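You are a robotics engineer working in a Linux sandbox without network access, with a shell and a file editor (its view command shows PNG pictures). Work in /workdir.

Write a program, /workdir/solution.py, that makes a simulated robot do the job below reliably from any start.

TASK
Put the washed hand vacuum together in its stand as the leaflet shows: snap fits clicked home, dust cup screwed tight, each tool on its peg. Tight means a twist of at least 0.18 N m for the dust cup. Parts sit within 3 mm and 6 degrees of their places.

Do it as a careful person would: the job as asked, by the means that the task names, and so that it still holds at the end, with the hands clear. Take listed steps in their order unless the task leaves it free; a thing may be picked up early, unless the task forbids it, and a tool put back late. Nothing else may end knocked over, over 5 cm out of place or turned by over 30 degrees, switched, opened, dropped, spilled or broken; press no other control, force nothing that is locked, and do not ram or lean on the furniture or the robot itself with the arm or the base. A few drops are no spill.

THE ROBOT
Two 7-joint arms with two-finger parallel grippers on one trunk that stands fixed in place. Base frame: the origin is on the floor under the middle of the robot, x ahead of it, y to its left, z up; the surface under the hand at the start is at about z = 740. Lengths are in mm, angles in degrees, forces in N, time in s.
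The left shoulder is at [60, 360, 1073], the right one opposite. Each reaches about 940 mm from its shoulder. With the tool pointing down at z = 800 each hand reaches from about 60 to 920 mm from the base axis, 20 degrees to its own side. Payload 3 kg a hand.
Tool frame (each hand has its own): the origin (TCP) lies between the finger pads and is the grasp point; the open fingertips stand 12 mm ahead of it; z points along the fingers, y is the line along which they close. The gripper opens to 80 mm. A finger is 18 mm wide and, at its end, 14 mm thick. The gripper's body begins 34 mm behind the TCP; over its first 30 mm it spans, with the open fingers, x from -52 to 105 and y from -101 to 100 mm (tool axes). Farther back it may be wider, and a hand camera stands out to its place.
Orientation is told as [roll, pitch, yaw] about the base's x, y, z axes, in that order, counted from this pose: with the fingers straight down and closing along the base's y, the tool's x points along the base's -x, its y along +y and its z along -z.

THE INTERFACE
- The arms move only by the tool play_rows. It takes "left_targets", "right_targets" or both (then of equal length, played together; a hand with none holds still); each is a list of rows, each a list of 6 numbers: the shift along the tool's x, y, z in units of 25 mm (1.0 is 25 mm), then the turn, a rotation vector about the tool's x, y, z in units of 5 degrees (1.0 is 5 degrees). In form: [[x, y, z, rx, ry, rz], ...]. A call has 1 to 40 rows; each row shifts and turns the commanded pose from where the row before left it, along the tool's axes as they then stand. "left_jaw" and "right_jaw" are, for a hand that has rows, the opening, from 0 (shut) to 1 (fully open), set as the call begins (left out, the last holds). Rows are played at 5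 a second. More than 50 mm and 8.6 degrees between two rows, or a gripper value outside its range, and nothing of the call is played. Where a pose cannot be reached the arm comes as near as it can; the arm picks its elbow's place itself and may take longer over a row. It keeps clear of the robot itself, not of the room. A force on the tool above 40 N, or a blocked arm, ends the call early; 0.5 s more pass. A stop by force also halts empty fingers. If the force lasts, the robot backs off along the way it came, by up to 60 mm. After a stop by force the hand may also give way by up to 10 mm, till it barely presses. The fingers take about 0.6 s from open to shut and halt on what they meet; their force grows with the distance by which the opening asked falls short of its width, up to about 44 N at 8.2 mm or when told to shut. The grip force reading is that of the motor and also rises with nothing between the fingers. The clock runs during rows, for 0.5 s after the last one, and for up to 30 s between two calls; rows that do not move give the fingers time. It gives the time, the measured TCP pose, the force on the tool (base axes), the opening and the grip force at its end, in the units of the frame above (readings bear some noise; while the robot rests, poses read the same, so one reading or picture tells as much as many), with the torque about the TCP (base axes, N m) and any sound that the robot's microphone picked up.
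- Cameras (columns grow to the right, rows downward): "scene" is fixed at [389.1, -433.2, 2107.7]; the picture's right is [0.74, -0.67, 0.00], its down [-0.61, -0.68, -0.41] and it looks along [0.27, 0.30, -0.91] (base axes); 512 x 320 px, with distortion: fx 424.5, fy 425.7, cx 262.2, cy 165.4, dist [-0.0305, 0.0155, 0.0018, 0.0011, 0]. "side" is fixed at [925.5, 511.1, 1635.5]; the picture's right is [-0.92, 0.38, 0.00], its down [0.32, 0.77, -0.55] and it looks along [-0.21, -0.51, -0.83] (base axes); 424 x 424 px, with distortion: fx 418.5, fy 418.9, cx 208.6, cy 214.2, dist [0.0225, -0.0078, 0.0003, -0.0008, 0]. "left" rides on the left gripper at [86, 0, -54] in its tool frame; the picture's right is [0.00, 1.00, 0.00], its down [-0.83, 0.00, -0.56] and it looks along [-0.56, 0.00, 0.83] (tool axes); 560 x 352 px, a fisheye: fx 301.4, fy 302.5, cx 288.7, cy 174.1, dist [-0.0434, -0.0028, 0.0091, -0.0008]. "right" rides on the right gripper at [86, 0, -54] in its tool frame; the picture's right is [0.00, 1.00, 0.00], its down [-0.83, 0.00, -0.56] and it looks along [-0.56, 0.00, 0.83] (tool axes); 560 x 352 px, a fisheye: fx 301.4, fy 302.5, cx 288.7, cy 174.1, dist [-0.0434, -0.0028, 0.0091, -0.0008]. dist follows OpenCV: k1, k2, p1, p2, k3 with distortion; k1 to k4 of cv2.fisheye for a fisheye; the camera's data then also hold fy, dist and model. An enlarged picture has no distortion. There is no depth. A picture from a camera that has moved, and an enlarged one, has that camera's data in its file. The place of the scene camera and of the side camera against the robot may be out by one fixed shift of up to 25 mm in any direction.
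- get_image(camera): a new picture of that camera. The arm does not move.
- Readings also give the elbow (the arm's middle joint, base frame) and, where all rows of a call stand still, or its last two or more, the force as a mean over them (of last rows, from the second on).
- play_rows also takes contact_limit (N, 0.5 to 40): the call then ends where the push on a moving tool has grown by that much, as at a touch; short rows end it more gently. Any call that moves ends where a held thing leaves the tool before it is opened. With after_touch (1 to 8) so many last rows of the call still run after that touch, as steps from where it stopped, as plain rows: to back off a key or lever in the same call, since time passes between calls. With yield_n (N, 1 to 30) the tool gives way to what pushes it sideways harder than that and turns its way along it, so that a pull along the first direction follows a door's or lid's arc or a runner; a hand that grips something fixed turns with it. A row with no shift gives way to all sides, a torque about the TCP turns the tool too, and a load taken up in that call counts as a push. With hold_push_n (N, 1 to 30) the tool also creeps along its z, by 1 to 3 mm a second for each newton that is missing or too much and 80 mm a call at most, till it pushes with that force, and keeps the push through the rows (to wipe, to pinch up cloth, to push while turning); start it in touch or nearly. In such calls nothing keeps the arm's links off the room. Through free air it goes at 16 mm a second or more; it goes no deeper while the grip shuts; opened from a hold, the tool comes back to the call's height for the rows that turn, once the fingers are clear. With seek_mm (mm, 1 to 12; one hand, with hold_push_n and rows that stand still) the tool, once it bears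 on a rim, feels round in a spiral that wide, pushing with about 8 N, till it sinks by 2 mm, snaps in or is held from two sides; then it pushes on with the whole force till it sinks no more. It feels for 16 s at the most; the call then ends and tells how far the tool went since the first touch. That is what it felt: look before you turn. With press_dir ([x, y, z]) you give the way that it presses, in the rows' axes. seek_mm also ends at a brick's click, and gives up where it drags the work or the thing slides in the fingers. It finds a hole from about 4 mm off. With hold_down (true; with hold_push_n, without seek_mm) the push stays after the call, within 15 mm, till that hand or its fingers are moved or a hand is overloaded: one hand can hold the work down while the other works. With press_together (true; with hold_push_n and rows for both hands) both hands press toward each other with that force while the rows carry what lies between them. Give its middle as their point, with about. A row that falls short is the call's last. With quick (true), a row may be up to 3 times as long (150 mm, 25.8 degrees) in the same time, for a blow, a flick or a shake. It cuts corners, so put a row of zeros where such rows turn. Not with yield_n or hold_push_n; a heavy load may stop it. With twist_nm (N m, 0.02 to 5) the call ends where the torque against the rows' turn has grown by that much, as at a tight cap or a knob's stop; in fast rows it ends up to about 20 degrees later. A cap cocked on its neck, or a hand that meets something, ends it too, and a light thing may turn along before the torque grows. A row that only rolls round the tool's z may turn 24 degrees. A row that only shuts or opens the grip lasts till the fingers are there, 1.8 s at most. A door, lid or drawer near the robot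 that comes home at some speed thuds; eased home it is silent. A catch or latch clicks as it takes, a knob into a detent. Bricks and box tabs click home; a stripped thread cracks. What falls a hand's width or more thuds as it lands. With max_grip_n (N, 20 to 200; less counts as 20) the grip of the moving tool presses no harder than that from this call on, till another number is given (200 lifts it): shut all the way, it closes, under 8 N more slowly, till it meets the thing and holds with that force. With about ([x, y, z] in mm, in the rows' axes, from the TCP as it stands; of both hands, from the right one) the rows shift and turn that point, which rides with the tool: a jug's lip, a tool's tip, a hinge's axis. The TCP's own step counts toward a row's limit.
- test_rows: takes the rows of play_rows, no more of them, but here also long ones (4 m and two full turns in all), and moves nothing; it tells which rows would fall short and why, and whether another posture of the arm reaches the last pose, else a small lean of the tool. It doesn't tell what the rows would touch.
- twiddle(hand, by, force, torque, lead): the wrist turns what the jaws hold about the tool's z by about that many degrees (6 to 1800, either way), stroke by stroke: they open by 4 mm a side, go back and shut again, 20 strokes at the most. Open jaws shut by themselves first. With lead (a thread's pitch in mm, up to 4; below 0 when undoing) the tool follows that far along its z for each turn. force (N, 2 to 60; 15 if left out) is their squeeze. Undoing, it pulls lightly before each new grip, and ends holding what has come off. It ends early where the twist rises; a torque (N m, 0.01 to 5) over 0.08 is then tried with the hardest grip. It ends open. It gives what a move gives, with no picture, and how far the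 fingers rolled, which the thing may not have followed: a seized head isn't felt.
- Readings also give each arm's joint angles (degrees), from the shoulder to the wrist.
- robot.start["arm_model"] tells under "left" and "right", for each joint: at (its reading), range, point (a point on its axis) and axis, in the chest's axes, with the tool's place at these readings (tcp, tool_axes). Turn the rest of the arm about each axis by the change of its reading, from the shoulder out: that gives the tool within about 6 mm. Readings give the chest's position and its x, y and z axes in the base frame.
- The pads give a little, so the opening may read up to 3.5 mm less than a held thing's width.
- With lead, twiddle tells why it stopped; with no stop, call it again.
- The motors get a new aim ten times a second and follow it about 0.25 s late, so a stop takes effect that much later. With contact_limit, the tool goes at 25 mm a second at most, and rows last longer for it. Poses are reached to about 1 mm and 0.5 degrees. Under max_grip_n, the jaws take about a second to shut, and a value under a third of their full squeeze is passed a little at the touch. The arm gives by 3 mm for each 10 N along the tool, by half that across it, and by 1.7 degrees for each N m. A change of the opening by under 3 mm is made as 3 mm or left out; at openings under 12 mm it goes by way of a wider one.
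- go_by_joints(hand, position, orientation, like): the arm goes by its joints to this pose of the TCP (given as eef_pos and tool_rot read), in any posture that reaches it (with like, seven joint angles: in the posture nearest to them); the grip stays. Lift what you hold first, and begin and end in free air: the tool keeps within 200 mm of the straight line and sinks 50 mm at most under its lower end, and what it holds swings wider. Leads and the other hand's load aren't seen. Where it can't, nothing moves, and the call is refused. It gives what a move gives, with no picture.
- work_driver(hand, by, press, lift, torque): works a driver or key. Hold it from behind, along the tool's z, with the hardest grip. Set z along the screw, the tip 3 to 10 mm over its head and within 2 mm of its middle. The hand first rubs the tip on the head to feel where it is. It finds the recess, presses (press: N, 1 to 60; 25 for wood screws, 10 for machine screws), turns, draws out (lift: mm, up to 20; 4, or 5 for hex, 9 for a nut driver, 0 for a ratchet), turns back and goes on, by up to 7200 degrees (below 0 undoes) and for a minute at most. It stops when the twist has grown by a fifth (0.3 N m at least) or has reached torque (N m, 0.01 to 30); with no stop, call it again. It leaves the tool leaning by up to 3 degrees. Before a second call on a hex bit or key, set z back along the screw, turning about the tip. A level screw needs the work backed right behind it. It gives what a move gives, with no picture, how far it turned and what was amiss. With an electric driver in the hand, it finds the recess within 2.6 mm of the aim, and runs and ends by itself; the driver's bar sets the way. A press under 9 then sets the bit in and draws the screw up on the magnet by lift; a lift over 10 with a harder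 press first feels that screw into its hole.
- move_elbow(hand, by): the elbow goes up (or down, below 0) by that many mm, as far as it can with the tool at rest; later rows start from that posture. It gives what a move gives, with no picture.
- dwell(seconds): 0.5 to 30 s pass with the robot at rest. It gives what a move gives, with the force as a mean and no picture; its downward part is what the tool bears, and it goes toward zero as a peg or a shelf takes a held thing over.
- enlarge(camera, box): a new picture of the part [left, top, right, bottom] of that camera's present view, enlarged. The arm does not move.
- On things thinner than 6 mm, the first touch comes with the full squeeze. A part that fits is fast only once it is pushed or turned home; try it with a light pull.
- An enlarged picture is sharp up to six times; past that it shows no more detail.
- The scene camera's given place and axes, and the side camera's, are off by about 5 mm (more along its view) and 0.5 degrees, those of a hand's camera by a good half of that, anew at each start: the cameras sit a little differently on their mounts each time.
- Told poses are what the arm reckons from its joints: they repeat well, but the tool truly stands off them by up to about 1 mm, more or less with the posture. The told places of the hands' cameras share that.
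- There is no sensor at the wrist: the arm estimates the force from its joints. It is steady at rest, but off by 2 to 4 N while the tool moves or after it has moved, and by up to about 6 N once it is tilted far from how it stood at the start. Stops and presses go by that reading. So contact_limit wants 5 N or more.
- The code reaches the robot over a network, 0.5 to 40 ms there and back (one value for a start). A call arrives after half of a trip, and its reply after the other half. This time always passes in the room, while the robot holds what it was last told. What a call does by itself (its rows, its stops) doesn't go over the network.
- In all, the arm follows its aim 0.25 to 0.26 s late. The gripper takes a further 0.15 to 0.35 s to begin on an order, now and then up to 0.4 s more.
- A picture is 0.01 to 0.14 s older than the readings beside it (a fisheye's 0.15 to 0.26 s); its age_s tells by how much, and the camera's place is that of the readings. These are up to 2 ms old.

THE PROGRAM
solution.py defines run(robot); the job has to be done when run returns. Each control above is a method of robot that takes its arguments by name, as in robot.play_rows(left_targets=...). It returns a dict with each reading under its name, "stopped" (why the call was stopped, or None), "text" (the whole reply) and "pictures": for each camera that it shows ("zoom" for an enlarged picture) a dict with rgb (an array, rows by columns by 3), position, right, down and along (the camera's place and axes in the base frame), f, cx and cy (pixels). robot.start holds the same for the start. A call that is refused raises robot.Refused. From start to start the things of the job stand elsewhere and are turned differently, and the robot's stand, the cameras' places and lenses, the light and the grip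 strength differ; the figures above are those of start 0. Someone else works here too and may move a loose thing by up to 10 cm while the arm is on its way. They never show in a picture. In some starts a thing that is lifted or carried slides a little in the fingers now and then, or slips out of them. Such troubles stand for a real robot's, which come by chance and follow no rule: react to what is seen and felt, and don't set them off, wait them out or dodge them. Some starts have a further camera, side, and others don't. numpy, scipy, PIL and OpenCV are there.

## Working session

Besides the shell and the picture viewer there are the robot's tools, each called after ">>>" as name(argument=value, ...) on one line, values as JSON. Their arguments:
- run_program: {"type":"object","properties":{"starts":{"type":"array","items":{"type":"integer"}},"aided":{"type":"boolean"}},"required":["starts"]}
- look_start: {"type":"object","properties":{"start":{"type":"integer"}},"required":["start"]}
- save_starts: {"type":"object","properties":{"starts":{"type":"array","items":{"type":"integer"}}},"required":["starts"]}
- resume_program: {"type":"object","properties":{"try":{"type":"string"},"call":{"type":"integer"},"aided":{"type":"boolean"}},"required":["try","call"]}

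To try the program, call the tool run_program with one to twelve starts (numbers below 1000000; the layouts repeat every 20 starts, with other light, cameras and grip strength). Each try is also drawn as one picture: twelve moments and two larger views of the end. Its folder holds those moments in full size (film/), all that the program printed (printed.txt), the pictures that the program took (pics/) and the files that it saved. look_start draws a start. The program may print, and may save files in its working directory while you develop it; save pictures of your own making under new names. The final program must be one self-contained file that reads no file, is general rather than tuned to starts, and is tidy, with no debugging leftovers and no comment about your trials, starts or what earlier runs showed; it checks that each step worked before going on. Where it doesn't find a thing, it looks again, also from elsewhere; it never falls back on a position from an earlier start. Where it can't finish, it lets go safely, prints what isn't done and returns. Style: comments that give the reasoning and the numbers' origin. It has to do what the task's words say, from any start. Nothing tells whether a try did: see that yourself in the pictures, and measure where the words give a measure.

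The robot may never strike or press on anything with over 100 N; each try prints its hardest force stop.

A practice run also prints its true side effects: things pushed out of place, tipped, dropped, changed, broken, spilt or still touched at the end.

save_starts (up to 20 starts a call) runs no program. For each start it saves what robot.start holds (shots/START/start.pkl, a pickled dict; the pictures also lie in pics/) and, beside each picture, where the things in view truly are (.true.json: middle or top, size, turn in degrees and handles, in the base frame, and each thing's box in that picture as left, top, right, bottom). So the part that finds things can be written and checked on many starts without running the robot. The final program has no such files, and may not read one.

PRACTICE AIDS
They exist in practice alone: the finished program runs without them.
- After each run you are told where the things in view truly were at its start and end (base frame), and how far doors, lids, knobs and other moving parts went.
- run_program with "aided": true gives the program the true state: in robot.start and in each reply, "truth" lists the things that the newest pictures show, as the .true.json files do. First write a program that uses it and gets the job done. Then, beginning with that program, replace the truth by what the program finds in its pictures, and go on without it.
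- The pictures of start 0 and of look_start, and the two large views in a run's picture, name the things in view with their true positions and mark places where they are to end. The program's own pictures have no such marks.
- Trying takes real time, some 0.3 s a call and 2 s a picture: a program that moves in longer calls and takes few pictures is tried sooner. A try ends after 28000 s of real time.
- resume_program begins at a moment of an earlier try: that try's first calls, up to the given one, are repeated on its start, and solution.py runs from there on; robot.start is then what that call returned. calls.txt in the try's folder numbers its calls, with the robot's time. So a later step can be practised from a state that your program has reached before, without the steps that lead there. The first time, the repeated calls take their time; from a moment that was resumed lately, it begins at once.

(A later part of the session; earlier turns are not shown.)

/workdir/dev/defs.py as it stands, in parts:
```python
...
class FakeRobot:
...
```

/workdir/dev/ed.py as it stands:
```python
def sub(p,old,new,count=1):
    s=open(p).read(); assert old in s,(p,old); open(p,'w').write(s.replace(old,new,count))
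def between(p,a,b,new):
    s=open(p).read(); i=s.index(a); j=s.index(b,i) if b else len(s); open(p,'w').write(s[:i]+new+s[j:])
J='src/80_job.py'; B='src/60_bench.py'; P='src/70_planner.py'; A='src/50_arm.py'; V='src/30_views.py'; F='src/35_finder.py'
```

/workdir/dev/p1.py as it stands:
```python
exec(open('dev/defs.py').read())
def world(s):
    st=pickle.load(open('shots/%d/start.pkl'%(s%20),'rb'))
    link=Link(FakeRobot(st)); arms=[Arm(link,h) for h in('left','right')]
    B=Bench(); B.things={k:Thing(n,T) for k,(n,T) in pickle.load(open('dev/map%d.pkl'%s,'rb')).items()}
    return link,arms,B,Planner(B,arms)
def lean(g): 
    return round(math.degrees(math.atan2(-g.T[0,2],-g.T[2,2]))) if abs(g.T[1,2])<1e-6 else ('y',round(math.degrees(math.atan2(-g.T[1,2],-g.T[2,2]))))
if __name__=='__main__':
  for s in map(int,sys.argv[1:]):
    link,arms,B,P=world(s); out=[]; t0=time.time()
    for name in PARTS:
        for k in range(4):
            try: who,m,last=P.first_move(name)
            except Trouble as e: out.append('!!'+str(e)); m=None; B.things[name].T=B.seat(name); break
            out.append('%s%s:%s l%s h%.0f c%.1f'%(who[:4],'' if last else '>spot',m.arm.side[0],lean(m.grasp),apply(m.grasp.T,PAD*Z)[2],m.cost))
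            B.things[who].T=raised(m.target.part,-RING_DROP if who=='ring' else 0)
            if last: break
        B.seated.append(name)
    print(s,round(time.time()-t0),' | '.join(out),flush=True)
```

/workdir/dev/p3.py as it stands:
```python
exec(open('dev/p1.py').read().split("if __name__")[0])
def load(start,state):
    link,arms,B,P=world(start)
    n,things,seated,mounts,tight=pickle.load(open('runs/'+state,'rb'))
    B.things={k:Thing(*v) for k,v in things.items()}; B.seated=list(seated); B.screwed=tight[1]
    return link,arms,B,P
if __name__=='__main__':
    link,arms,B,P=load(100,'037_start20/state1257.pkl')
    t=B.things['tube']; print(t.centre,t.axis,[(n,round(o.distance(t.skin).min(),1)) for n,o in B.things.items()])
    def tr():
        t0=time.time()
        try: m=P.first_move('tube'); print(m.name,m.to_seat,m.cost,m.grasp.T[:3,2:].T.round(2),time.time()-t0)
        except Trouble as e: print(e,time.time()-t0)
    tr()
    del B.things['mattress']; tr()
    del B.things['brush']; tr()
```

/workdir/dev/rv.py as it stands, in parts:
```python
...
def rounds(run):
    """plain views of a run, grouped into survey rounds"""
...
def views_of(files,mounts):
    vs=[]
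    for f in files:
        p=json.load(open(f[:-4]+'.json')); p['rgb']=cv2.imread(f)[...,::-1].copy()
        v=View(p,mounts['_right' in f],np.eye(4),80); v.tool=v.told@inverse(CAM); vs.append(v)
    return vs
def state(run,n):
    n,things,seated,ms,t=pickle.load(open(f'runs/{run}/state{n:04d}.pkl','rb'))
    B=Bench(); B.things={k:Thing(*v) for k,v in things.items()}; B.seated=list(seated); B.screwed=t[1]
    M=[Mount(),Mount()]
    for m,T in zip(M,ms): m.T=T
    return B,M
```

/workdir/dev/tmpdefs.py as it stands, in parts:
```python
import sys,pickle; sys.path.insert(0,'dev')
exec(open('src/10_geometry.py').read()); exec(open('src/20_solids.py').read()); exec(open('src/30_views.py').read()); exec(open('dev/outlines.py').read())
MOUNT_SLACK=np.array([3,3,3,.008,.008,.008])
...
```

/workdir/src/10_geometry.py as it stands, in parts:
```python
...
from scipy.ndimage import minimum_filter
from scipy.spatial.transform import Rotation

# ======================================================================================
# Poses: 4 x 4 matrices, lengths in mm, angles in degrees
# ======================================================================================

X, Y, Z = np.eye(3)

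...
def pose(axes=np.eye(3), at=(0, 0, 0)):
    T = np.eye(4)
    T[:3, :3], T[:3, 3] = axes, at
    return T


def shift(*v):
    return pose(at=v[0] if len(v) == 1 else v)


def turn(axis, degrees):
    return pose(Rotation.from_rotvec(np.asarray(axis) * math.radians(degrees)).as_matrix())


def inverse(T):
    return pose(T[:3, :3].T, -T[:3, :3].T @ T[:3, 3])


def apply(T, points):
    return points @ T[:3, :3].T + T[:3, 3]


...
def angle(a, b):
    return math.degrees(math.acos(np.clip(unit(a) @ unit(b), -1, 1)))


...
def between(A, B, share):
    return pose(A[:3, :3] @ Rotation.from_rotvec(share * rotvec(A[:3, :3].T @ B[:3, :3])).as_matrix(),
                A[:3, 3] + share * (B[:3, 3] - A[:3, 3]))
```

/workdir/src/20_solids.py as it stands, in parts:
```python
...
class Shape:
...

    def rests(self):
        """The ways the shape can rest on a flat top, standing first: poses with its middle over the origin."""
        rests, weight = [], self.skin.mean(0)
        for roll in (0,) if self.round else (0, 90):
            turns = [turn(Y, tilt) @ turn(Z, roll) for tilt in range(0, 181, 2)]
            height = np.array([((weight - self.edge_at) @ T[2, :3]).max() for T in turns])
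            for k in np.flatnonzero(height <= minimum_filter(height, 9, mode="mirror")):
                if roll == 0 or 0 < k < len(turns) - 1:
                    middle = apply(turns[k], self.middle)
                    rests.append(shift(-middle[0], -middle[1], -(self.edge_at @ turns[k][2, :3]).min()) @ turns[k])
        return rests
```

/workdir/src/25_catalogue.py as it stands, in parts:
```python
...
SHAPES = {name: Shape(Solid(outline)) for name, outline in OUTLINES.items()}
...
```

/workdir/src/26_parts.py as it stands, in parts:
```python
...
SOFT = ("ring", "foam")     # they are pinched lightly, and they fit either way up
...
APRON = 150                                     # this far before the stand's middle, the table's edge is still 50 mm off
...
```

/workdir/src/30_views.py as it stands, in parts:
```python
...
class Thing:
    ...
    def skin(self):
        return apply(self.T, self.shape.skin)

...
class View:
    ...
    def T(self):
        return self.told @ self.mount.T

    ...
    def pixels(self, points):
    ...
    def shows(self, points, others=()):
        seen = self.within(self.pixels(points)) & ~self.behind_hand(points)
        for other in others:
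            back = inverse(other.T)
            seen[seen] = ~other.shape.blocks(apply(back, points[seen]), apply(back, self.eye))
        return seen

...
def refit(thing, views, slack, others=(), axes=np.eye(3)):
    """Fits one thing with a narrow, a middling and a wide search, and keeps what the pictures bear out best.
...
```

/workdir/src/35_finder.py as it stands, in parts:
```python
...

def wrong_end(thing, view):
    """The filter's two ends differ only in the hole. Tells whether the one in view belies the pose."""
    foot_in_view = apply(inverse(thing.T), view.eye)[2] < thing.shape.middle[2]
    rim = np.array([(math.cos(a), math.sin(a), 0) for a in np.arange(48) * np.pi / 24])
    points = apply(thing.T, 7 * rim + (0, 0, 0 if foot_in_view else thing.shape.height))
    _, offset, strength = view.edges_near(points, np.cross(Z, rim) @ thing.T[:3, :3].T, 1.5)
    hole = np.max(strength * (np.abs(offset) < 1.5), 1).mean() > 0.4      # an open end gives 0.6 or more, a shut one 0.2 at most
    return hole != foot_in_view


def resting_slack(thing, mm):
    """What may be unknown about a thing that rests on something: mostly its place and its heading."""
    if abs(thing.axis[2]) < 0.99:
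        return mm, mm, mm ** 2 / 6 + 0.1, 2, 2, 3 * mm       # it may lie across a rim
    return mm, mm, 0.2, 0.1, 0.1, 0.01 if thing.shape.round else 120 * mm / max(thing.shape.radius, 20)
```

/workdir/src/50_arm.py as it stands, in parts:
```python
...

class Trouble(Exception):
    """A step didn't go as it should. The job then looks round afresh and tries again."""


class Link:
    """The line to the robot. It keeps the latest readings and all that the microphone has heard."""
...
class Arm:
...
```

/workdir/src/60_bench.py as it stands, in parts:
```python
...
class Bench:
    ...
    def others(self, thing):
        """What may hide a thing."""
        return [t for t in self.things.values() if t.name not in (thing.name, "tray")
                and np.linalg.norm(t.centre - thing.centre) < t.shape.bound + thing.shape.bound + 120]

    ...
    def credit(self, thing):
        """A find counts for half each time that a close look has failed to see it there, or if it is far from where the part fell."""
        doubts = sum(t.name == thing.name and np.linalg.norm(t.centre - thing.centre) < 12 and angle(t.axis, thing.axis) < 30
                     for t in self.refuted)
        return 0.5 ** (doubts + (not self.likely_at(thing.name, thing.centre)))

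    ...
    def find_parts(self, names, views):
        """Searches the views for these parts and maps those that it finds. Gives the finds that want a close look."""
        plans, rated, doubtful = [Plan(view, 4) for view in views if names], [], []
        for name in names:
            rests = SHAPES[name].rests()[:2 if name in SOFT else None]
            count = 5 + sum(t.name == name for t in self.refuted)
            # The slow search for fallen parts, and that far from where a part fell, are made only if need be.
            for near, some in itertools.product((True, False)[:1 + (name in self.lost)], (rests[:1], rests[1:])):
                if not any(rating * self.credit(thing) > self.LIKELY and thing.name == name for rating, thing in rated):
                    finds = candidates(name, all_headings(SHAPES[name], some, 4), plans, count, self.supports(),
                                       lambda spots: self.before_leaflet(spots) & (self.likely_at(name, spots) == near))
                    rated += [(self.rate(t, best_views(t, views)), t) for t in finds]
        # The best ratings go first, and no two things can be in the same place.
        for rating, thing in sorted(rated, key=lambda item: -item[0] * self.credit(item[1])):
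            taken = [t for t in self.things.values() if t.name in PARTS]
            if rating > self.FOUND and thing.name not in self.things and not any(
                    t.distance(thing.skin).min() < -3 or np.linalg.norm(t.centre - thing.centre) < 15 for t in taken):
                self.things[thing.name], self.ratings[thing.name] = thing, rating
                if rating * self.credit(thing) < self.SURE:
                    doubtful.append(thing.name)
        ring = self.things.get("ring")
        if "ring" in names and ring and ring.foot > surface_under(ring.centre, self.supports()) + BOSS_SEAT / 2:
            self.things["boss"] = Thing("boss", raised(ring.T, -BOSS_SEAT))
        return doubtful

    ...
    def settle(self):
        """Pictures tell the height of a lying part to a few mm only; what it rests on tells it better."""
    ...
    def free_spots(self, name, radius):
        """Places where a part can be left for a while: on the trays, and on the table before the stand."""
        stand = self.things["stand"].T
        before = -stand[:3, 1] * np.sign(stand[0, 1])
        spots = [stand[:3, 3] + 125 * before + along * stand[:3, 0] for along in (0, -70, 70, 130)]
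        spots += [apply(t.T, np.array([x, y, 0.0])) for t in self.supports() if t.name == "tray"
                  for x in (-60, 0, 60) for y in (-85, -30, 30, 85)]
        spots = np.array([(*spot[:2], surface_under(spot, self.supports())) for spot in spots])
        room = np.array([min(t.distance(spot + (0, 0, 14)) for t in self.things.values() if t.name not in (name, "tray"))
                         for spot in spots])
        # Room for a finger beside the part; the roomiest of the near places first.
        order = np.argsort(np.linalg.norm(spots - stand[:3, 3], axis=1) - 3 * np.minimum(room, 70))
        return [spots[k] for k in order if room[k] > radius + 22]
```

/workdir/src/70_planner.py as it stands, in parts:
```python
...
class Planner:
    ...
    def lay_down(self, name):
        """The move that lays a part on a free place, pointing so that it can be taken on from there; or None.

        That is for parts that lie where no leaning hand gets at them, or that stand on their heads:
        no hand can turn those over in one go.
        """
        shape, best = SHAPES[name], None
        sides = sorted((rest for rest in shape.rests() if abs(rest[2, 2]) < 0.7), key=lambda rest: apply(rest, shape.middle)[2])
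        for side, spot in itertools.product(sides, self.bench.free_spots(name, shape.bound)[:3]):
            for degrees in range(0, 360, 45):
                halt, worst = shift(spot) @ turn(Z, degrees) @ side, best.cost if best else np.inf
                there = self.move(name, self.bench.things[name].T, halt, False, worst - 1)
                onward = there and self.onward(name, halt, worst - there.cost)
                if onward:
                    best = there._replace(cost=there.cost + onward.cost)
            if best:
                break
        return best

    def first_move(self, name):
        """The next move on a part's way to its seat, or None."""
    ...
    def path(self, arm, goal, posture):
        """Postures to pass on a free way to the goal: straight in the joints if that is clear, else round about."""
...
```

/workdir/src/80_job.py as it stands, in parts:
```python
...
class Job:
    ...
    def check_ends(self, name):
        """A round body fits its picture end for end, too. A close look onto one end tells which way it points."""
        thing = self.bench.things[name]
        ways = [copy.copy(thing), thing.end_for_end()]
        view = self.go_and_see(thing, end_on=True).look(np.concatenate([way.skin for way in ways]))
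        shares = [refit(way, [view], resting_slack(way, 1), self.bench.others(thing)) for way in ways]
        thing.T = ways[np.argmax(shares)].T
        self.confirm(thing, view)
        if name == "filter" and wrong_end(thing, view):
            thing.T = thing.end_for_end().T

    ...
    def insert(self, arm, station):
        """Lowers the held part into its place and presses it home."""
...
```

```bash
cd /workdir && cat > /tmp/e.py <<'E'
exec(open('dev/ed.py').read())
S='src/20_solids.py'
between(S,'    def rests(self):',None,'''    def grounded(self, T):
        """The shape turned by T, with its middle over the origin and its lowest point at height 0."""
        return shift(*-apply(T, self.middle)[:2], -(self.edge_at @ T[2, :3]).min()) @ T

    def rests(self):
        """The ways the shape can rest on a flat top, standing first."""
        rests, weight = [], self.skin.mean(0)
        for roll in (0,) if self.round else (0, 90):
            turns = [turn(Y, tilt) @ turn(Z, roll) for tilt in range(0, 181, 2)]
            height = np.array([((weight - self.edge_at) @ T[2, :3]).max() for T in turns])
            lowest = np.flatnonzero(height <= minimum_filter(height, 9, mode="mirror"))
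            rests += [self.grounded(turns[k]) for k in lowest if roll == 0 or 0 < k < len(turns) - 1]
        return rests

    def slants(self):
        """Poses between those, for when it is propped on something."""
        return [self.grounded(turn(Y, tilt)) for tilt in (22, 45, 68, 112, 135, 158)]
''')
between(B,'            rests = SHAPES[name].rests()[:2','                if not any(rating * self.credit(thing) > self.LIKELY','''            standing, *fallen = SHAPES[name].rests()[:2 if name in SOFT else None]
            count = 5 + sum(t.name == name for t in self.refuted)
            # Each search is slower and less likely to be wanted than the one before, so it is made only if need be.
            searches = [(True, [standing]), (True, fallen)]
            if name in self.lost:
                searches += [(True, SHAPES[name].slants()), (False, [standing]), (False, fallen)]
            for near, some in searches:
''')
sub(B,'''        spots = [stand[:3, 3] + 125 * before + along * stand[:3, 0] for along in (0, -70, 70, 130)]
''','''        spots = [stand[:3, 3] + np.clip(95 + radius, 125, APRON) * before + along * stand[:3, 0] for along in (0, -70, 70, 130)]
''')
sub(P,'self.bench.free_spots(name, shape.bound)[:3]','self.bench.free_spots(name, shape.bound)[:6]')
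between(F,'def wrong_end','def resting_slack','''def wrong_end(thing, view, others):
    """The filter's two ends differ only in the hole. Tells whether the one in view belies the pose."""
    foot_in_view = apply(inverse(thing.T), view.eye)[2] < thing.shape.middle[2]
    disc = np.array([(r * math.cos(a), r * math.sin(a), 1) for r in range(2, 10) for a in np.arange(48) * np.pi / 24])
    points = apply(thing.T, disc * (1, 1, 0 if foot_in_view else thing.shape.height))
    seen = view.shows(points, others)
    if seen.mean() < 0.5:
        raise Trouble("the filter's end is hidden")
    tones = view.tones(view.pixels(points[None, seen]), 2.0)[0].mean(1)
    # The shut end is evenly shaded to within 0.7 %. The hole upsets that by 3 % even in shadow.
    uneven = np.median(np.abs(tones - disc[seen] @ np.linalg.lstsq(disc[seen], tones, rcond=None)[0]))
    return (uneven > 1.5) != foot_in_view


''')
sub(J,'wrong_end(thing, view)','wrong_end(thing, view, self.bench.others(thing))')
# Trouble goes ahead of its first use
sub(A,'''class Trouble(Exception):
    """A step didn't go as it should. The job then looks round afresh and tries again."""


''','')
sub('src/10_geometry.py','''from scipy.spatial.transform import Rotation
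''','''from scipy.spatial.transform import Rotation


class Trouble(Exception):
    """A step didn't go as it should. The job then looks round afresh and tries again."""

''')
E
python /tmp/e.py; cat > /tmp/t.py <<'E'
import sys; sys.path.insert(0,'dev')
from rv import *
R='042_start529'; n=int(sorted(glob.glob(f'runs/{R}/state*'))[0][-8:-4]); B,M=state(R,n); rs=rounds(R); print([(r[0][-14:],len(r)) for r in rs])
B.begun=True; B.lost['battery']=np.array([684,-23,941.])
for r in rs[1:3]:
    vs=views_of(r,M); B.things.pop('battery',None); t0=time.time()
    print(B.find_parts(['battery'],vs),B.ratings,time.time()-t0); t=B.things['battery']; print(t.centre,angle(t.axis,Z),t.foot); B.settle(); print(t.centre)
for k in(13,14,15):
    d=load(f'runs/{R}/fit{k:03d}.pkl'); u=copy.copy(t); print(refit(u,d['views'],resting_slack(u,1),d['others']),u.centre,angle(u.axis,Z))
st=pickle.load(open('shots/9/start.pkl','rb')); link=Link(FakeRobot(st)); arms=[Arm(link,h) for h in('left','right')]; P=Planner(B,arms)
m=P.first_move('battery'); print(m and (m.name,m.to_seat,m.cost,m.grasp.T.round(1)))
E
export OMP_NUM_THREADS=1 OPENBLAS_NUM_THREADS=1; python /tmp/t.py &
cat > /tmp/t2.py <<'E'
exec(open('dev/p3.py').read().split("\nif __name__")[0])
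link,arms,B,P=load(117,'042_start557/state0998.pkl'); t0=time.time(); m=P.first_move('mattress'); print('mattress',m and (m.cost,m.target.part[:3,3]),time.time()-t0)
E
python /tmp/t2.py; wait
```

```text
mattress (np.float64(6.8319362172930465), array([563.78877416, -99.98256826, 755.69046373])) 18.93677544593811
[('s/010_left.png', 12), ('s/133_left.png', 12), ('s/213_left.png', 14), ('s/291_left.png', 12), ('s/367_left.png', 14), ('s/448_left.png', 12), ('s/525_left.png', 14)]
['battery'] {'battery': np.float64(0.3375749068304117)} 14.806013584136963
[674.52711787 -47.23068097 805.46993574] 42.93803397825254 764.939208378716
[674.52711787 -47.23068097 805.96993574]
['battery'] {'battery': np.float64(0.3162931875335)} 11.994088888168335
[676.06073273 -41.88785677 799.4187481 ] 137.44749390485845 762.4800157856715
[676.06073273 -41.88785677 800.76719804]
0.7343135613637226 [676.23557287 -40.47141861 800.35421814] 136.28299595274783
0.5617151709889722 [676.94733918 -41.084181   800.47641458] 136.740120263346
0.6754870246083552 [675.87987926 -41.16050473 800.66701734] 136.2166754156306
('battery', False, np.float64(2.6108640296730945), array([[ 0.6,  0. , -0.8,  4.6],
       [ 0. ,  1. ,  0. ,  0. ],
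       [ 0.8,  0. ,  0.6, 22.1],
       [ 0. ,  0. ,  0. ,  1. ]]))
```

```bash
cd /workdir && cat build.sh && wc -l src/* && cat src/00_head* src/10_geometry* src/20_solids*
```

```text
#!/bin/bash
cd /workdir
python - "$@" <<'P'
import glob,sys
parts=[open(f).read().strip('\n') for f in sorted(glob.glob('src/[0-9]*.py'))]
s=parts[0]+'\n'+'\n\n\n'.join(parts[1:])+'\n'
for extra in sys.argv[1:]: s+=open('dev/%s.py'%extra).read()
compile(s,'solution.py','exec'); open('solution.py','w').write(s)
P
     1 src/00_head.py
    82 src/10_geometry.py
   157 src/20_solids.py
    66 src/25_catalogue.py
    32 src/26_parts.py
    57 src/27_hand.py
   227 src/30_views.py
   146 src/35_finder.py
    72 src/40_kinematics.py
   159 src/50_arm.py
   196 src/60_bench.py
   296 src/70_planner.py
   565 src/80_job.py
  2056 total
"""Puts the hand vacuum together in its stand, in the order of the leaflet."""
import copy
import functools
import itertools
import math
from collections import Counter, defaultdict, namedtuple

import cv2
import numpy as np
from scipy.ndimage import minimum_filter
from scipy.spatial.transform import Rotation


class Trouble(Exception):
    """A step didn't go as it should. The job then looks round afresh and tries again."""


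# ======================================================================================
# Poses: 4 x 4 matrices, lengths in mm, angles in degrees
# ======================================================================================

X, Y, Z = np.eye(3)


def unit(v):
    return v / np.maximum(np.linalg.norm(v, axis=-1, keepdims=True), 1e-9)


def pose(axes=np.eye(3), at=(0, 0, 0)):
    T = np.eye(4)
    T[:3, :3], T[:3, 3] = axes, at
    return T


def shift(*v):
    return pose(at=v[0] if len(v) == 1 else v)


def turn(axis, degrees):
    return pose(Rotation.from_rotvec(np.asarray(axis) * math.radians(degrees)).as_matrix())


def inverse(T):
    return pose(T[:3, :3].T, -T[:3, :3].T @ T[:3, 3])


def apply(T, points):
    return points @ T[:3, :3].T + T[:3, 3]


def about(T, centre):
    """The motion T, its turn taken round `centre`."""
    return shift(centre) @ T @ shift(-np.asarray(centre))


def nudge(step):
    """A small motion from six numbers: a shift in mm, then a rotation vector in radians."""
    return pose(Rotation.from_rotvec(step[3:]).as_matrix(), step[:3])


def rotvec(axes):
    return Rotation.from_matrix(axes).as_rotvec()


def angle(a, b):
    return math.degrees(math.acos(np.clip(unit(a) @ unit(b), -1, 1)))


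def heading(v):
    return math.degrees(math.atan2(v[1], v[0]))


def apart(A, B):
    """Distance and angle between two poses."""
    return (np.linalg.norm(A[:3, 3] - B[:3, 3]),
            math.degrees(np.linalg.norm(rotvec(A[:3, :3].T @ B[:3, :3]))))


def between(A, B, share):
    return pose(A[:3, :3] @ Rotation.from_rotvec(share * rotvec(A[:3, :3].T @ B[:3, :3])).as_matrix(),
                A[:3, 3] + share * (B[:3, 3] - A[:3, 3]))


# ======================================================================================
# Shapes
# ======================================================================================

class Solid:
    """A turned body round the z axis.

    The outline is a closed list of (radius, height, paint), running up the outside and down the
    inside; the paint is that of the band that begins there. Two more numbers in a row pull that
    section apart along x and y into a rounded rectangle (flat nozzles, plates).
    """
    CELL, PAD = 0.25, 8.0       # grid and border of the distance map of the section

    def __init__(self, outline, at=(0, 0, 0), spacing=1.5):
        self.at, self.spacing = np.array(at, float), spacing
        self.rows = np.array([(r, z, *(more or (0, 0))) for r, z, _, *more in outline], float)
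        self.paints = [row[2] for row in outline]
        r, z = self.rows[:, 0], self.rows[:, 1]
        self.floor = z.min() - self.PAD
        size = np.array([z.max() + self.PAD - self.floor, r.max() + 2 * self.PAD]) / self.CELL
        mask = np.zeros(size.astype(int) + 1, np.uint8)
        # The section is drawn across the axis, so that the axis doesn't count as a surface.
        corners = np.c_[np.where(r > 0, r + self.PAD, 0), z - self.floor] / self.CELL
        cv2.fillPoly(mask, [np.round(corners).astype(np.int32)], 1)
        outside, inside = (cv2.distanceTransform(m, cv2.DIST_L2, 5) for m in (1 - mask, mask))
        self.section = (outside - np.maximum(inside - 1, 0)) * self.CELL
        outer = self.rows[r > 0]
        self.stretch = outer[np.argsort(outer[:, 1], kind="stable")][:, 1:] if outer[:, 2:].any() else None

    def distance(self, points):
        """Distance of points from the surface, below zero inside."""
        x, y, z = np.moveaxis(points - self.at, -1, 0)
        if self.stretch is not None:
            heights, along_x, along_y = self.stretch.T
            x = np.maximum(np.abs(x) - np.interp(z, heights, along_x), 0)
            y = np.maximum(np.abs(y) - np.interp(z, heights, along_y), 0)
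        row, col = (z - self.floor) / self.CELL, (np.hypot(x, y) + self.PAD) / self.CELL
        i, j = np.clip(row, 0, self.section.shape[0] - 1), np.minimum(col, self.section.shape[1] - 1)
        near = self.section[(i + 0.5).astype(int), (j + 0.5).astype(int)]
        beyond = np.hypot(row - i, col - j) * self.CELL
        return np.where(beyond > 0, np.maximum(np.hypot(near, beyond), near + 0.8 * beyond), near)

    def surface(self):
        """Samples a fine mesh. Gives two lists of batches of points.

        On its edges: place, tangent, the normals of the two faces that meet there, and whether that is a
        crease or a change of paint. On its faces: place, normal, paint and area.
        """
        spacing, quarter = self.spacing, np.linspace(0, 90, 13)
        phi = np.radians(np.concatenate([quarter + 90 * k for k in range(4)]))
        corner = np.repeat([[1, 1], [-1, 1], [-1, -1], [1, -1]], len(quarter), axis=0)
        ray = np.c_[np.cos(phi), np.sin(phi)]
        mesh = np.array([np.c_[r * ray + corner * (max(ex, 1e-3), max(ey, 1e-3)), np.full(len(phi), z)]
                         for r, z, ex, ey in self.rows]) + self.at
        round_ = np.roll(mesh, -1, 1) - mesh
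        up = np.roll(mesh, -1, 0) - mesh
        normal = unit(np.cross(unit(round_) + unit(np.roll(round_, -1, 0)), up + np.roll(up, -1, 1)))
        edges, faces = [], []
        for i, (r, *_) in enumerate(self.rows):
            if r > 0:
                length = np.r_[0, np.cumsum(np.linalg.norm(round_[i], axis=1))]
                s = np.arange(spacing / 2, length[-1], spacing)
                k = np.searchsorted(length, s) - 1
                tangent = unit(round_[i, k])
                sharp = (np.sum(normal[i, k] * normal[i - 1, k], 1) < math.cos(math.radians(28))) \
                    | (self.paints[i] != self.paints[i - 1])
                edges.append((mesh[i, k] + tangent * (s - length[k])[:, None], tangent, normal[i, k], normal[i - 1, k], sharp))
            if r > 0 or self.rows[(i + 1) % len(self.rows), 0] > 0:
                count = math.ceil(np.linalg.norm(up[i], axis=1).max() / spacing)
                for share in (np.arange(count) + 0.5) / count:
                    points = mesh[i] + share * up[i]
                    edges.append((points, unit(up[i]), normal[i], np.roll(normal[i], 1, 0), np.zeros(len(phi), bool)))
                    for part in np.arange(0.5, 8) / 8:
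                        faces.append((points + part * (round_[i] + share * (np.roll(up[i], -1, 0) - up[i])),
                                      normal[i], np.full(len(phi), list(PAINTS).index(self.paints[i])),
                                      np.linalg.norm(round_[i] * (1 - share) + round_[(i + 1) % len(mesh)] * share, axis=1)
                                      * np.linalg.norm(up[i], axis=1) / count))
        return edges, faces


class Shape:
    """One or more solids that make up a thing."""

    def __init__(self, *solids):
        self.solids = solids
        edges, faces = (itertools.chain(*batches) for batches in zip(*(solid.surface() for solid in solids)))
        self.edge_at, self.tangent, self.normal_a, self.normal_b, self.sharp = map(np.concatenate, zip(*edges))
        at, normal, paint, area = map(np.concatenate, zip(*faces))
        # 1200 points spread by area serve for colours and for clearances.
        pick = np.searchsorted(np.cumsum(area) / area.sum(), np.random.default_rng(0).random(1200))
        self.skin, self.skin_normal, self.skin_paint = at[pick], normal[pick], paint[pick]
        low, high = self.edge_at.min(0), self.edge_at.max(0)
        self.middle, self.height = (low + high) / 2, high[2]
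        self.bound = np.linalg.norm(self.edge_at - self.middle, axis=1).max()
        radii = np.hypot(*self.edge_at[:, :2].T)
        self.radius = radii.max()
        widest = self.edge_at[radii > 0.9 * self.radius, 2]
        self.belly = (widest.min() + widest.max()) / 2 * Z      # the middle of its body, without any neck
        self.round = len(solids) == 1 and solids[0].stretch is None
        self.sketches = {}

    def distance(self, points):
        return np.min([s.distance(points) for s in self.solids], axis=0)

    def blocks(self, points, eye):
        """Which of the points the shape hides from the eye (all in its own frame)."""
        ray = unit(eye - points)
        along = np.sum((self.middle - points) * ray, 1)
        half = np.sqrt(np.maximum(self.bound ** 2 - np.sum((self.middle - points) ** 2, 1) + along ** 2, 0))
        go, stop = np.maximum(along - half, 0.8), np.minimum(along + half, np.linalg.norm(eye - points, axis=1))
        hidden = np.zeros(len(points), bool)
        live = np.flatnonzero(go < stop)
        while len(live):
            gap = self.distance(points[live] + go[live, None] * ray[live])
            hidden[live[gap < -0.2]] = True
            go[live] += np.maximum(0.8 * gap, 1.0)
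            live = live[(gap >= -0.2) & (go[live] < stop[live])]
        return hidden

    def edges_seen_from(self, eye):
        """Indices of the edge points that show: outlines, creases and changes of paint."""
        sight = eye - self.edge_at
        a, b = np.sum(sight * self.normal_a, 1) > 0, np.sum(sight * self.normal_b, 1) > 0
        index = np.flatnonzero((a != b) | (self.sharp & a))
        return index[~self.blocks(self.edge_at[index], eye)]

    def skin_seen_from(self, eye):
        facing = np.sum(unit(eye - self.skin) * self.skin_normal, 1)
        index = np.flatnonzero(facing > 0.35)
        return index[~self.blocks(self.skin[index], eye)]

    def sketch(self, direction):
        """A few edge points and skin points that show from about this direction, for the coarse search."""
        key = tuple(np.round(4 * unit(direction)))
        if key not in self.sketches:
            eye = self.middle + 400 * unit(np.array(key))
            edges = np.random.default_rng(0).permutation(self.edges_seen_from(eye))
            self.sketches[key] = edges[:60], self.skin_seen_from(eye)[:30]
        return self.sketches[key]

    def grounded(self, T):
        """The shape turned by T, with its middle over the origin and its lowest point at height 0."""
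        return shift(*-apply(T, self.middle)[:2], -(self.edge_at @ T[2, :3]).min()) @ T

    def rests(self):
        """The ways the shape can rest on a flat top, standing first."""
        rests, weight = [], self.skin.mean(0)
        for roll in (0,) if self.round else (0, 90):
            turns = [turn(Y, tilt) @ turn(Z, roll) for tilt in range(0, 181, 2)]
            height = np.array([((weight - self.edge_at) @ T[2, :3]).max() for T in turns])
            lowest = np.flatnonzero(height <= minimum_filter(height, 9, mode="mirror"))
            rests += [self.grounded(turns[k]) for k in lowest if roll == 0 or 0 < k < len(turns) - 1]
        return rests

    def slants(self):
        """Poses between those, for when it is propped on something."""
        return [self.grounded(turn(Y, tilt)) for tilt in (22, 45, 68, 112, 135, 158)]
```

```bash
cd /workdir && cat src/25_* src/26_* src/27_*
```

```text
# How each paint looks against the table top, which is the white card for every picture. The numbers
# are logarithms: brightness, red over green, blue over green, then the spread of brightness and of hue.
PAINTS = dict(
    black=(-1.3, 0.0, 0.02, 0.27, 0.08), dark=(-1.0, 0.0, 0.0, 0.45, 0.07), grey=(-0.52, -0.01, 0.03, 0.22, 0.06),
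    steel=(-0.45, 0.03, -0.01, 0.4, 0.07), striped=(-0.5, 0.03, -0.02, 0.35, 0.07), white=(-0.2, 0.02, -0.01, 0.28, 0.06),
    gold=(-0.75, 0.15, -0.4, 0.3, 0.13), orange=(-0.8, 0.55, -0.52, 0.3, 0.13), wood=(-0.5, 0.2, -0.31, 0.3, 0.08),
    blue=(-1.0, -0.4, 0.45, 0.55, 0.18), teal=(-1.1, -0.5, 0.0, 0.3, 0.2))

# Outlines as (radius, height, paint), measured in enlarged pictures of the parts. Each part stands
# as it does in the finished vacuum, with its foot at height 0.
SOCKET_X = -95                                                      # along the stand, from its middle
PEG_X = dict(tube=-25, crevice=20, brush=65, mattress=110)          # the leaflet's view from above
TOOL_BORE = [(0, 22, "dark"), (9.5, 22, "dark")]
OUTLINES = dict(
    battery=[(0, 0, "black"), (23, 0, "black"), (24.6, 1.8, "black"), (24.6, 57.8, "black"), (19.1, 57.8, "black"),
             (19.1, 65.9, "black"), (17.6, 68, "black"), (12, 68, "gold"), (8, 68, "black"), (0, 68, "black")],
    motor=[(0, 12, "dark"), (19.4, 12, "dark"), (19.4, 2, "dark"), (20.4, 0, "white"), (24.6, 0, "white"),
           (24.6, 17.1, "striped"), (24.6, 27.6, "white"), (24.6, 55, "white"), (20.2, 55, "grey"), (20.2, 69.5, "grey"),
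           (19.7, 70, "grey"), (6, 70, "grey"), (6, 78.7, "grey"), (4.5, 82, "grey"), (0, 82, "grey")],
    ring=[(21, 0, "orange"), (24.6, 0, "orange"), (24.6, 5, "orange"), (21, 5, "orange")],
    filter=[(0, 14, "dark"), (6.1, 14, "dark"), (6.1, 2, "dark"), (7.4, 0, "grey"), (12.7, 0, "grey"),
            (12.7, 4.1, "white"), (12.7, 36, "grey"), (12.7, 38.3, "grey"), (11.6, 40, "grey"), (0, 40, "grey")],
    foam=[(13, 0, "blue"), (16.3, 0, "blue"), (16.3, 36, "blue"), (13, 36, "blue")],
    strainer=[(0, 42, "dark"), (17.7, 42, "dark"), (17.7, 0, "steel"), (19.6, 0, "steel"), (19.6, 5, "striped"),
              (19.6, 37, "steel"), (19.6, 42.3, "steel"), (18.6, 45, "steel"), (0, 45, "steel")],
    cup=[(21.7, 0, "dark"), (24.7, 0, "dark"), (24.7, 7, "grey"), (24.7, 62.7, "grey"), (14, 62.7, "grey"),
         (14, 70.3, "grey"), (12.6, 72, "grey"), (8, 72, "dark"), (8, 60, "grey"), (21.7, 60, "grey")],
    cone=[(16, 0, "white"), (24.6, 0, "white"), (24.6, 12, "white"), (11, 29.2, "white"), (9.1, 29.2, "white"),
          (9.1, 38, "white"), (6.4, 38, "dark"), (6.4, 11, "dark"), (14.5, 11, "dark")],
    tube=[(10, 0, "white"), (12.6, 0, "white"), (12.6, 24, "white"), (11.6, 85, "white"), (9.1, 85, "white"),
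          (9.1, 100, "white"), (6.4, 100, "dark"), (6.4, 22, "dark"), (9.5, 22, "dark")],
    crevice=TOOL_BORE + [(10, 0, "black"), (12.5, 0, "black"), (12.5, 24, "black"), (4.8, 40, "black", 6.8, 1.2),
                         (3.2, 85, "black", 7.3, 0.9), (0, 85, "black")],
    brush=TOOL_BORE + [(10, 0, "teal"), (12.5, 0, "teal"), (12.5, 24, "teal"), (15, 32, "teal"), (13.6, 32, "black"),
                       (16.6, 52, "black"), (0, 52, "black")],
    mattress=TOOL_BORE + [(10, 0, "grey"), (12.5, 0, "grey"), (12.5, 24, "grey"), (4.4, 52, "grey", 2.7, 23),
                          (4.4, 58, "grey", 2.7, 23), (0, 58, "grey")],
    boss=[(0, 0, "wood"), (21.5, 0, "wood"), (21.5, 12, "wood"), (20.4, 12, "wood"), (18, 16, "wood"), (0, 16, "wood")])
PLATE = [(0, 0, "grey"), (20, 0, "grey", 120, 40), (20, 18, "grey", 120, 40), (18, 20, "grey", 120, 40), (0, 20, "grey")]
SOCKET = [(25.3, 20, "grey"), (31.4, 20, "grey"), (29.5, 46, "grey"), (26.9, 46, "dark")]
PEG = [(0, 20, "grey"), (9, 20, "grey"), (9, 36.5, "grey"), (7, 41, "grey"), (0, 41, "grey")]
TRAY = [(0, 0, "wood"), (10, 0, "wood", 100, 125), (10, 10, "wood", 100, 125), (5, 10, "wood", 100, 125),
        (5, 6, "wood", 100, 125), (0, 6, "wood")]


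def panel(width, length, thickness, middle):
    half = (width / 2 - 1, length / 2 - 1)
    return Solid([(0, 0, "white"), (1, 0, "white", *half), (1, thickness, "white", *half), (0, thickness, "white")],
                 (*middle, 0), spacing=5)


SHAPES = {name: Shape(Solid(outline)) for name, outline in OUTLINES.items()}
SHAPES["tray"] = Shape(Solid(TRAY, spacing=4))
SHAPES["stand"] = Shape(Solid(PLATE, spacing=3), Solid(SOCKET, (SOCKET_X, 0, 0)),
                        *(Solid(PEG, (x, 0, 0)) for x in PEG_X.values()))
# The leaflet is an A3 board that leans back; the inner panels stand for the lines of its printed grid.
SHAPES["leaflet"] = Shape(panel(420, 297, 2, (0, 148.5)), panel(404, 86, 2.6, (0, 138)), panel(202, 258, 2.6, (0, 138)),
                          panel(404, 258, 2.3, (0, 138)), panel(92, 39, 2.6, (151, 43)))
LEAFLET_LEAN = turn(X, 60)


@functools.lru_cache(maxsize=None)
def oval(name, squeeze):
    """A soft part that the pads have made narrower by `squeeze` mm. Its girth stays the same."""
    return Shape(Solid([(r - squeeze / 2, z, paint, squeeze * math.pi / 4, 0) for r, z, paint in OUTLINES[name]]))

# onto: what the part is lined up with. seat: height of its foot over the stand's underside when it is
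# home. travel: how far above that it first reaches over what is there. snug: how far above that it
# meets the rim that it has to get past. snaps: it has to be pressed. pinches: heights on the part at
# which the pads may take it, best first; a second number is the heading along which the fingers must
# close on a flat nozzle, a third how much shallower they take one that lies flat. The low pinches
# are for a part that has fallen.
Part = namedtuple("Part", "onto seat travel snug snaps pinches")
PARTS = dict(       # in the leaflet's order; the tools from the outermost peg in, so none is reached over
    battery=Part("stand", 20, 26, 26, False, (46, 36, 26, 16)),
    motor=Part("battery", 78, 10, 10, True, (48, 38, 28, 18)),
    ring=Part("motor", 133, 27, 15, False, (-0.5, 7.8)),
    filter=Part("motor", 148, 12, 12, True, (24, 17, 31, 10)),
    foam=Part("filter", 148, 40, 40, False, (30, 22)),
    strainer=Part("foam", 148, 40, 36, False, (34, 24, 12)),
    cup=Part("strainer", 142, 51, 45, False, (50, 40, 28, 18)),
    cone=Part("cup", 201, 10, 10, True, (8.5, 35.5)),
    mattress=Part("stand", 20, 21, 21, False, ((56, 90), (56, 0), (55, 0, 6), (12, 0), (12, 90))),
    brush=Part("stand", 20, 21, 21, False, (40, 15)),
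    crevice=Part("stand", 20, 21, 21, False, ((70, 0), (58, 0), (76, 0), (50, 90, 4), (14, 0), (14, 90))),
    tube=Part("stand", 20, 21, 21, False, (72, 91.5, 56, 36, 16)))
SOFT = ("ring", "foam")     # they are pinched lightly, and they fit either way up
CUP_THREAD = 4.0        # mm: the thread's pitch, and about how far the cup sinks from its first turn to tight

TABLE_Z = 740.0
FLOORS = dict(tray=6, stand=20)                 # how high things stand on these
BOSS_SEAT = 12                                  # the ring waits on a boss, this far over its tray's floor
WORK_AREA = ((450, 990), (-620, 620))           # x and y of the table before the robot
IN_REACH = ((450, 990), (-764, 764))            # a part that falls may roll farther
APRON = 150                                     # this far before the stand's middle, the table's edge is still 50 mm off
OVERHEAD = 865.0                                # above this, no loose part can be met (the tube is 100 mm tall)


# ======================================================================================
# The hand's own shape, in its tool frame
# ======================================================================================

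DOWN = pose(np.diag([-1.0, 1.0, -1.0]))     # the tool at roll, pitch and yaw zero
PAD = 6.0               # parts are pinched this far ahead of the TCP, so the fingertips overhang by 6 mm only
CAMERA = np.array([86.0, 0, -54])
MOUNT_SLACK = np.array([3, 3, 5, 0.006, 0.006, 0.006])      # a hand camera's told error: mm, then radians

# Boxes as [low corner, high corner]: the palm, a bracket, the camera and its rod.
BODY_BOXES = np.array([[[-22, -101, -108], [22, 101, -34]], [[-52, -17, -82], [-22, 17, -44]],
                       [[72, -15, -82], [110, 15, -44]], [[22, -8, -98], [80, 8, -64]]], float)
# One finger from its pad's face outward: it grows wider and thicker toward the palm.
FINGER_BOXES = np.array([[[-9, 0, -6.5], [9, 14, 12]], [[-10.5, 3, -22], [10.5, 22, -6.5]],
                         [[-13, 3, -34], [13, 27, -22]]], float)
# Balls as (x, y, z, radius) for the wrist. The arms are mirror images, so its bump is on both sides here.
WRIST_BALLS = np.array([[0, 0, -125, 48], [-38, 38, -128, 36], [-38, -38, -128, 36], [0, 0, -170, 52], [0, 0, -215, 52]])


def finger_boxes(opening):
    one = FINGER_BOXES + (0, opening / 2, 0)
    return np.concatenate([one, np.sort(one * (1, -1, 1), axis=1)])


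def box_balls(boxes, spacing, margin):
    """Small balls all over the boxes' faces; their radius is the distance to keep."""
    balls = []
    for low, high in boxes:
        marks = [np.linspace(a, b, math.ceil((b - a) / spacing) + 1) for a, b in zip(low, high)]
        grid = np.stack(np.meshgrid(*marks), -1).reshape(-1, 3)
        faces = grid[np.any(np.isclose(grid, low) | np.isclose(grid, high), 1)]
        balls.append(np.c_[faces, np.full(len(faces), margin)])
    return np.concatenate(balls)


@functools.lru_cache(maxsize=None)
def hand_balls(opening):
    """The whole hand. Parts are known to about 1 mm; the body, far from the pinch, gets more room."""
    return np.concatenate([box_balls(finger_boxes(opening), 6, 1.2), box_balls(BODY_BOXES, 11, 5),
                           WRIST_BALLS + (0, 0, 0, 5)])


def placed(balls, poses):
    """Balls given in the tool frame, at each of the tool's poses."""
    centres = balls[:, :3] @ poses[:, :3, :3].transpose(0, 2, 1) + poses[:, None, :3, 3]
    return np.concatenate([centres, np.broadcast_to(balls[:, 3:], (*centres.shape[:2], 1))], 2)


def gaps(balls, others):
    """The room between each of the balls and each of the others."""
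    return np.linalg.norm(balls[..., None, :3] - others[:, :3], axis=-1) - balls[..., 3:] - others[:, 3]


def raised(T, mm):
    return shift(0, 0, mm) @ T
```

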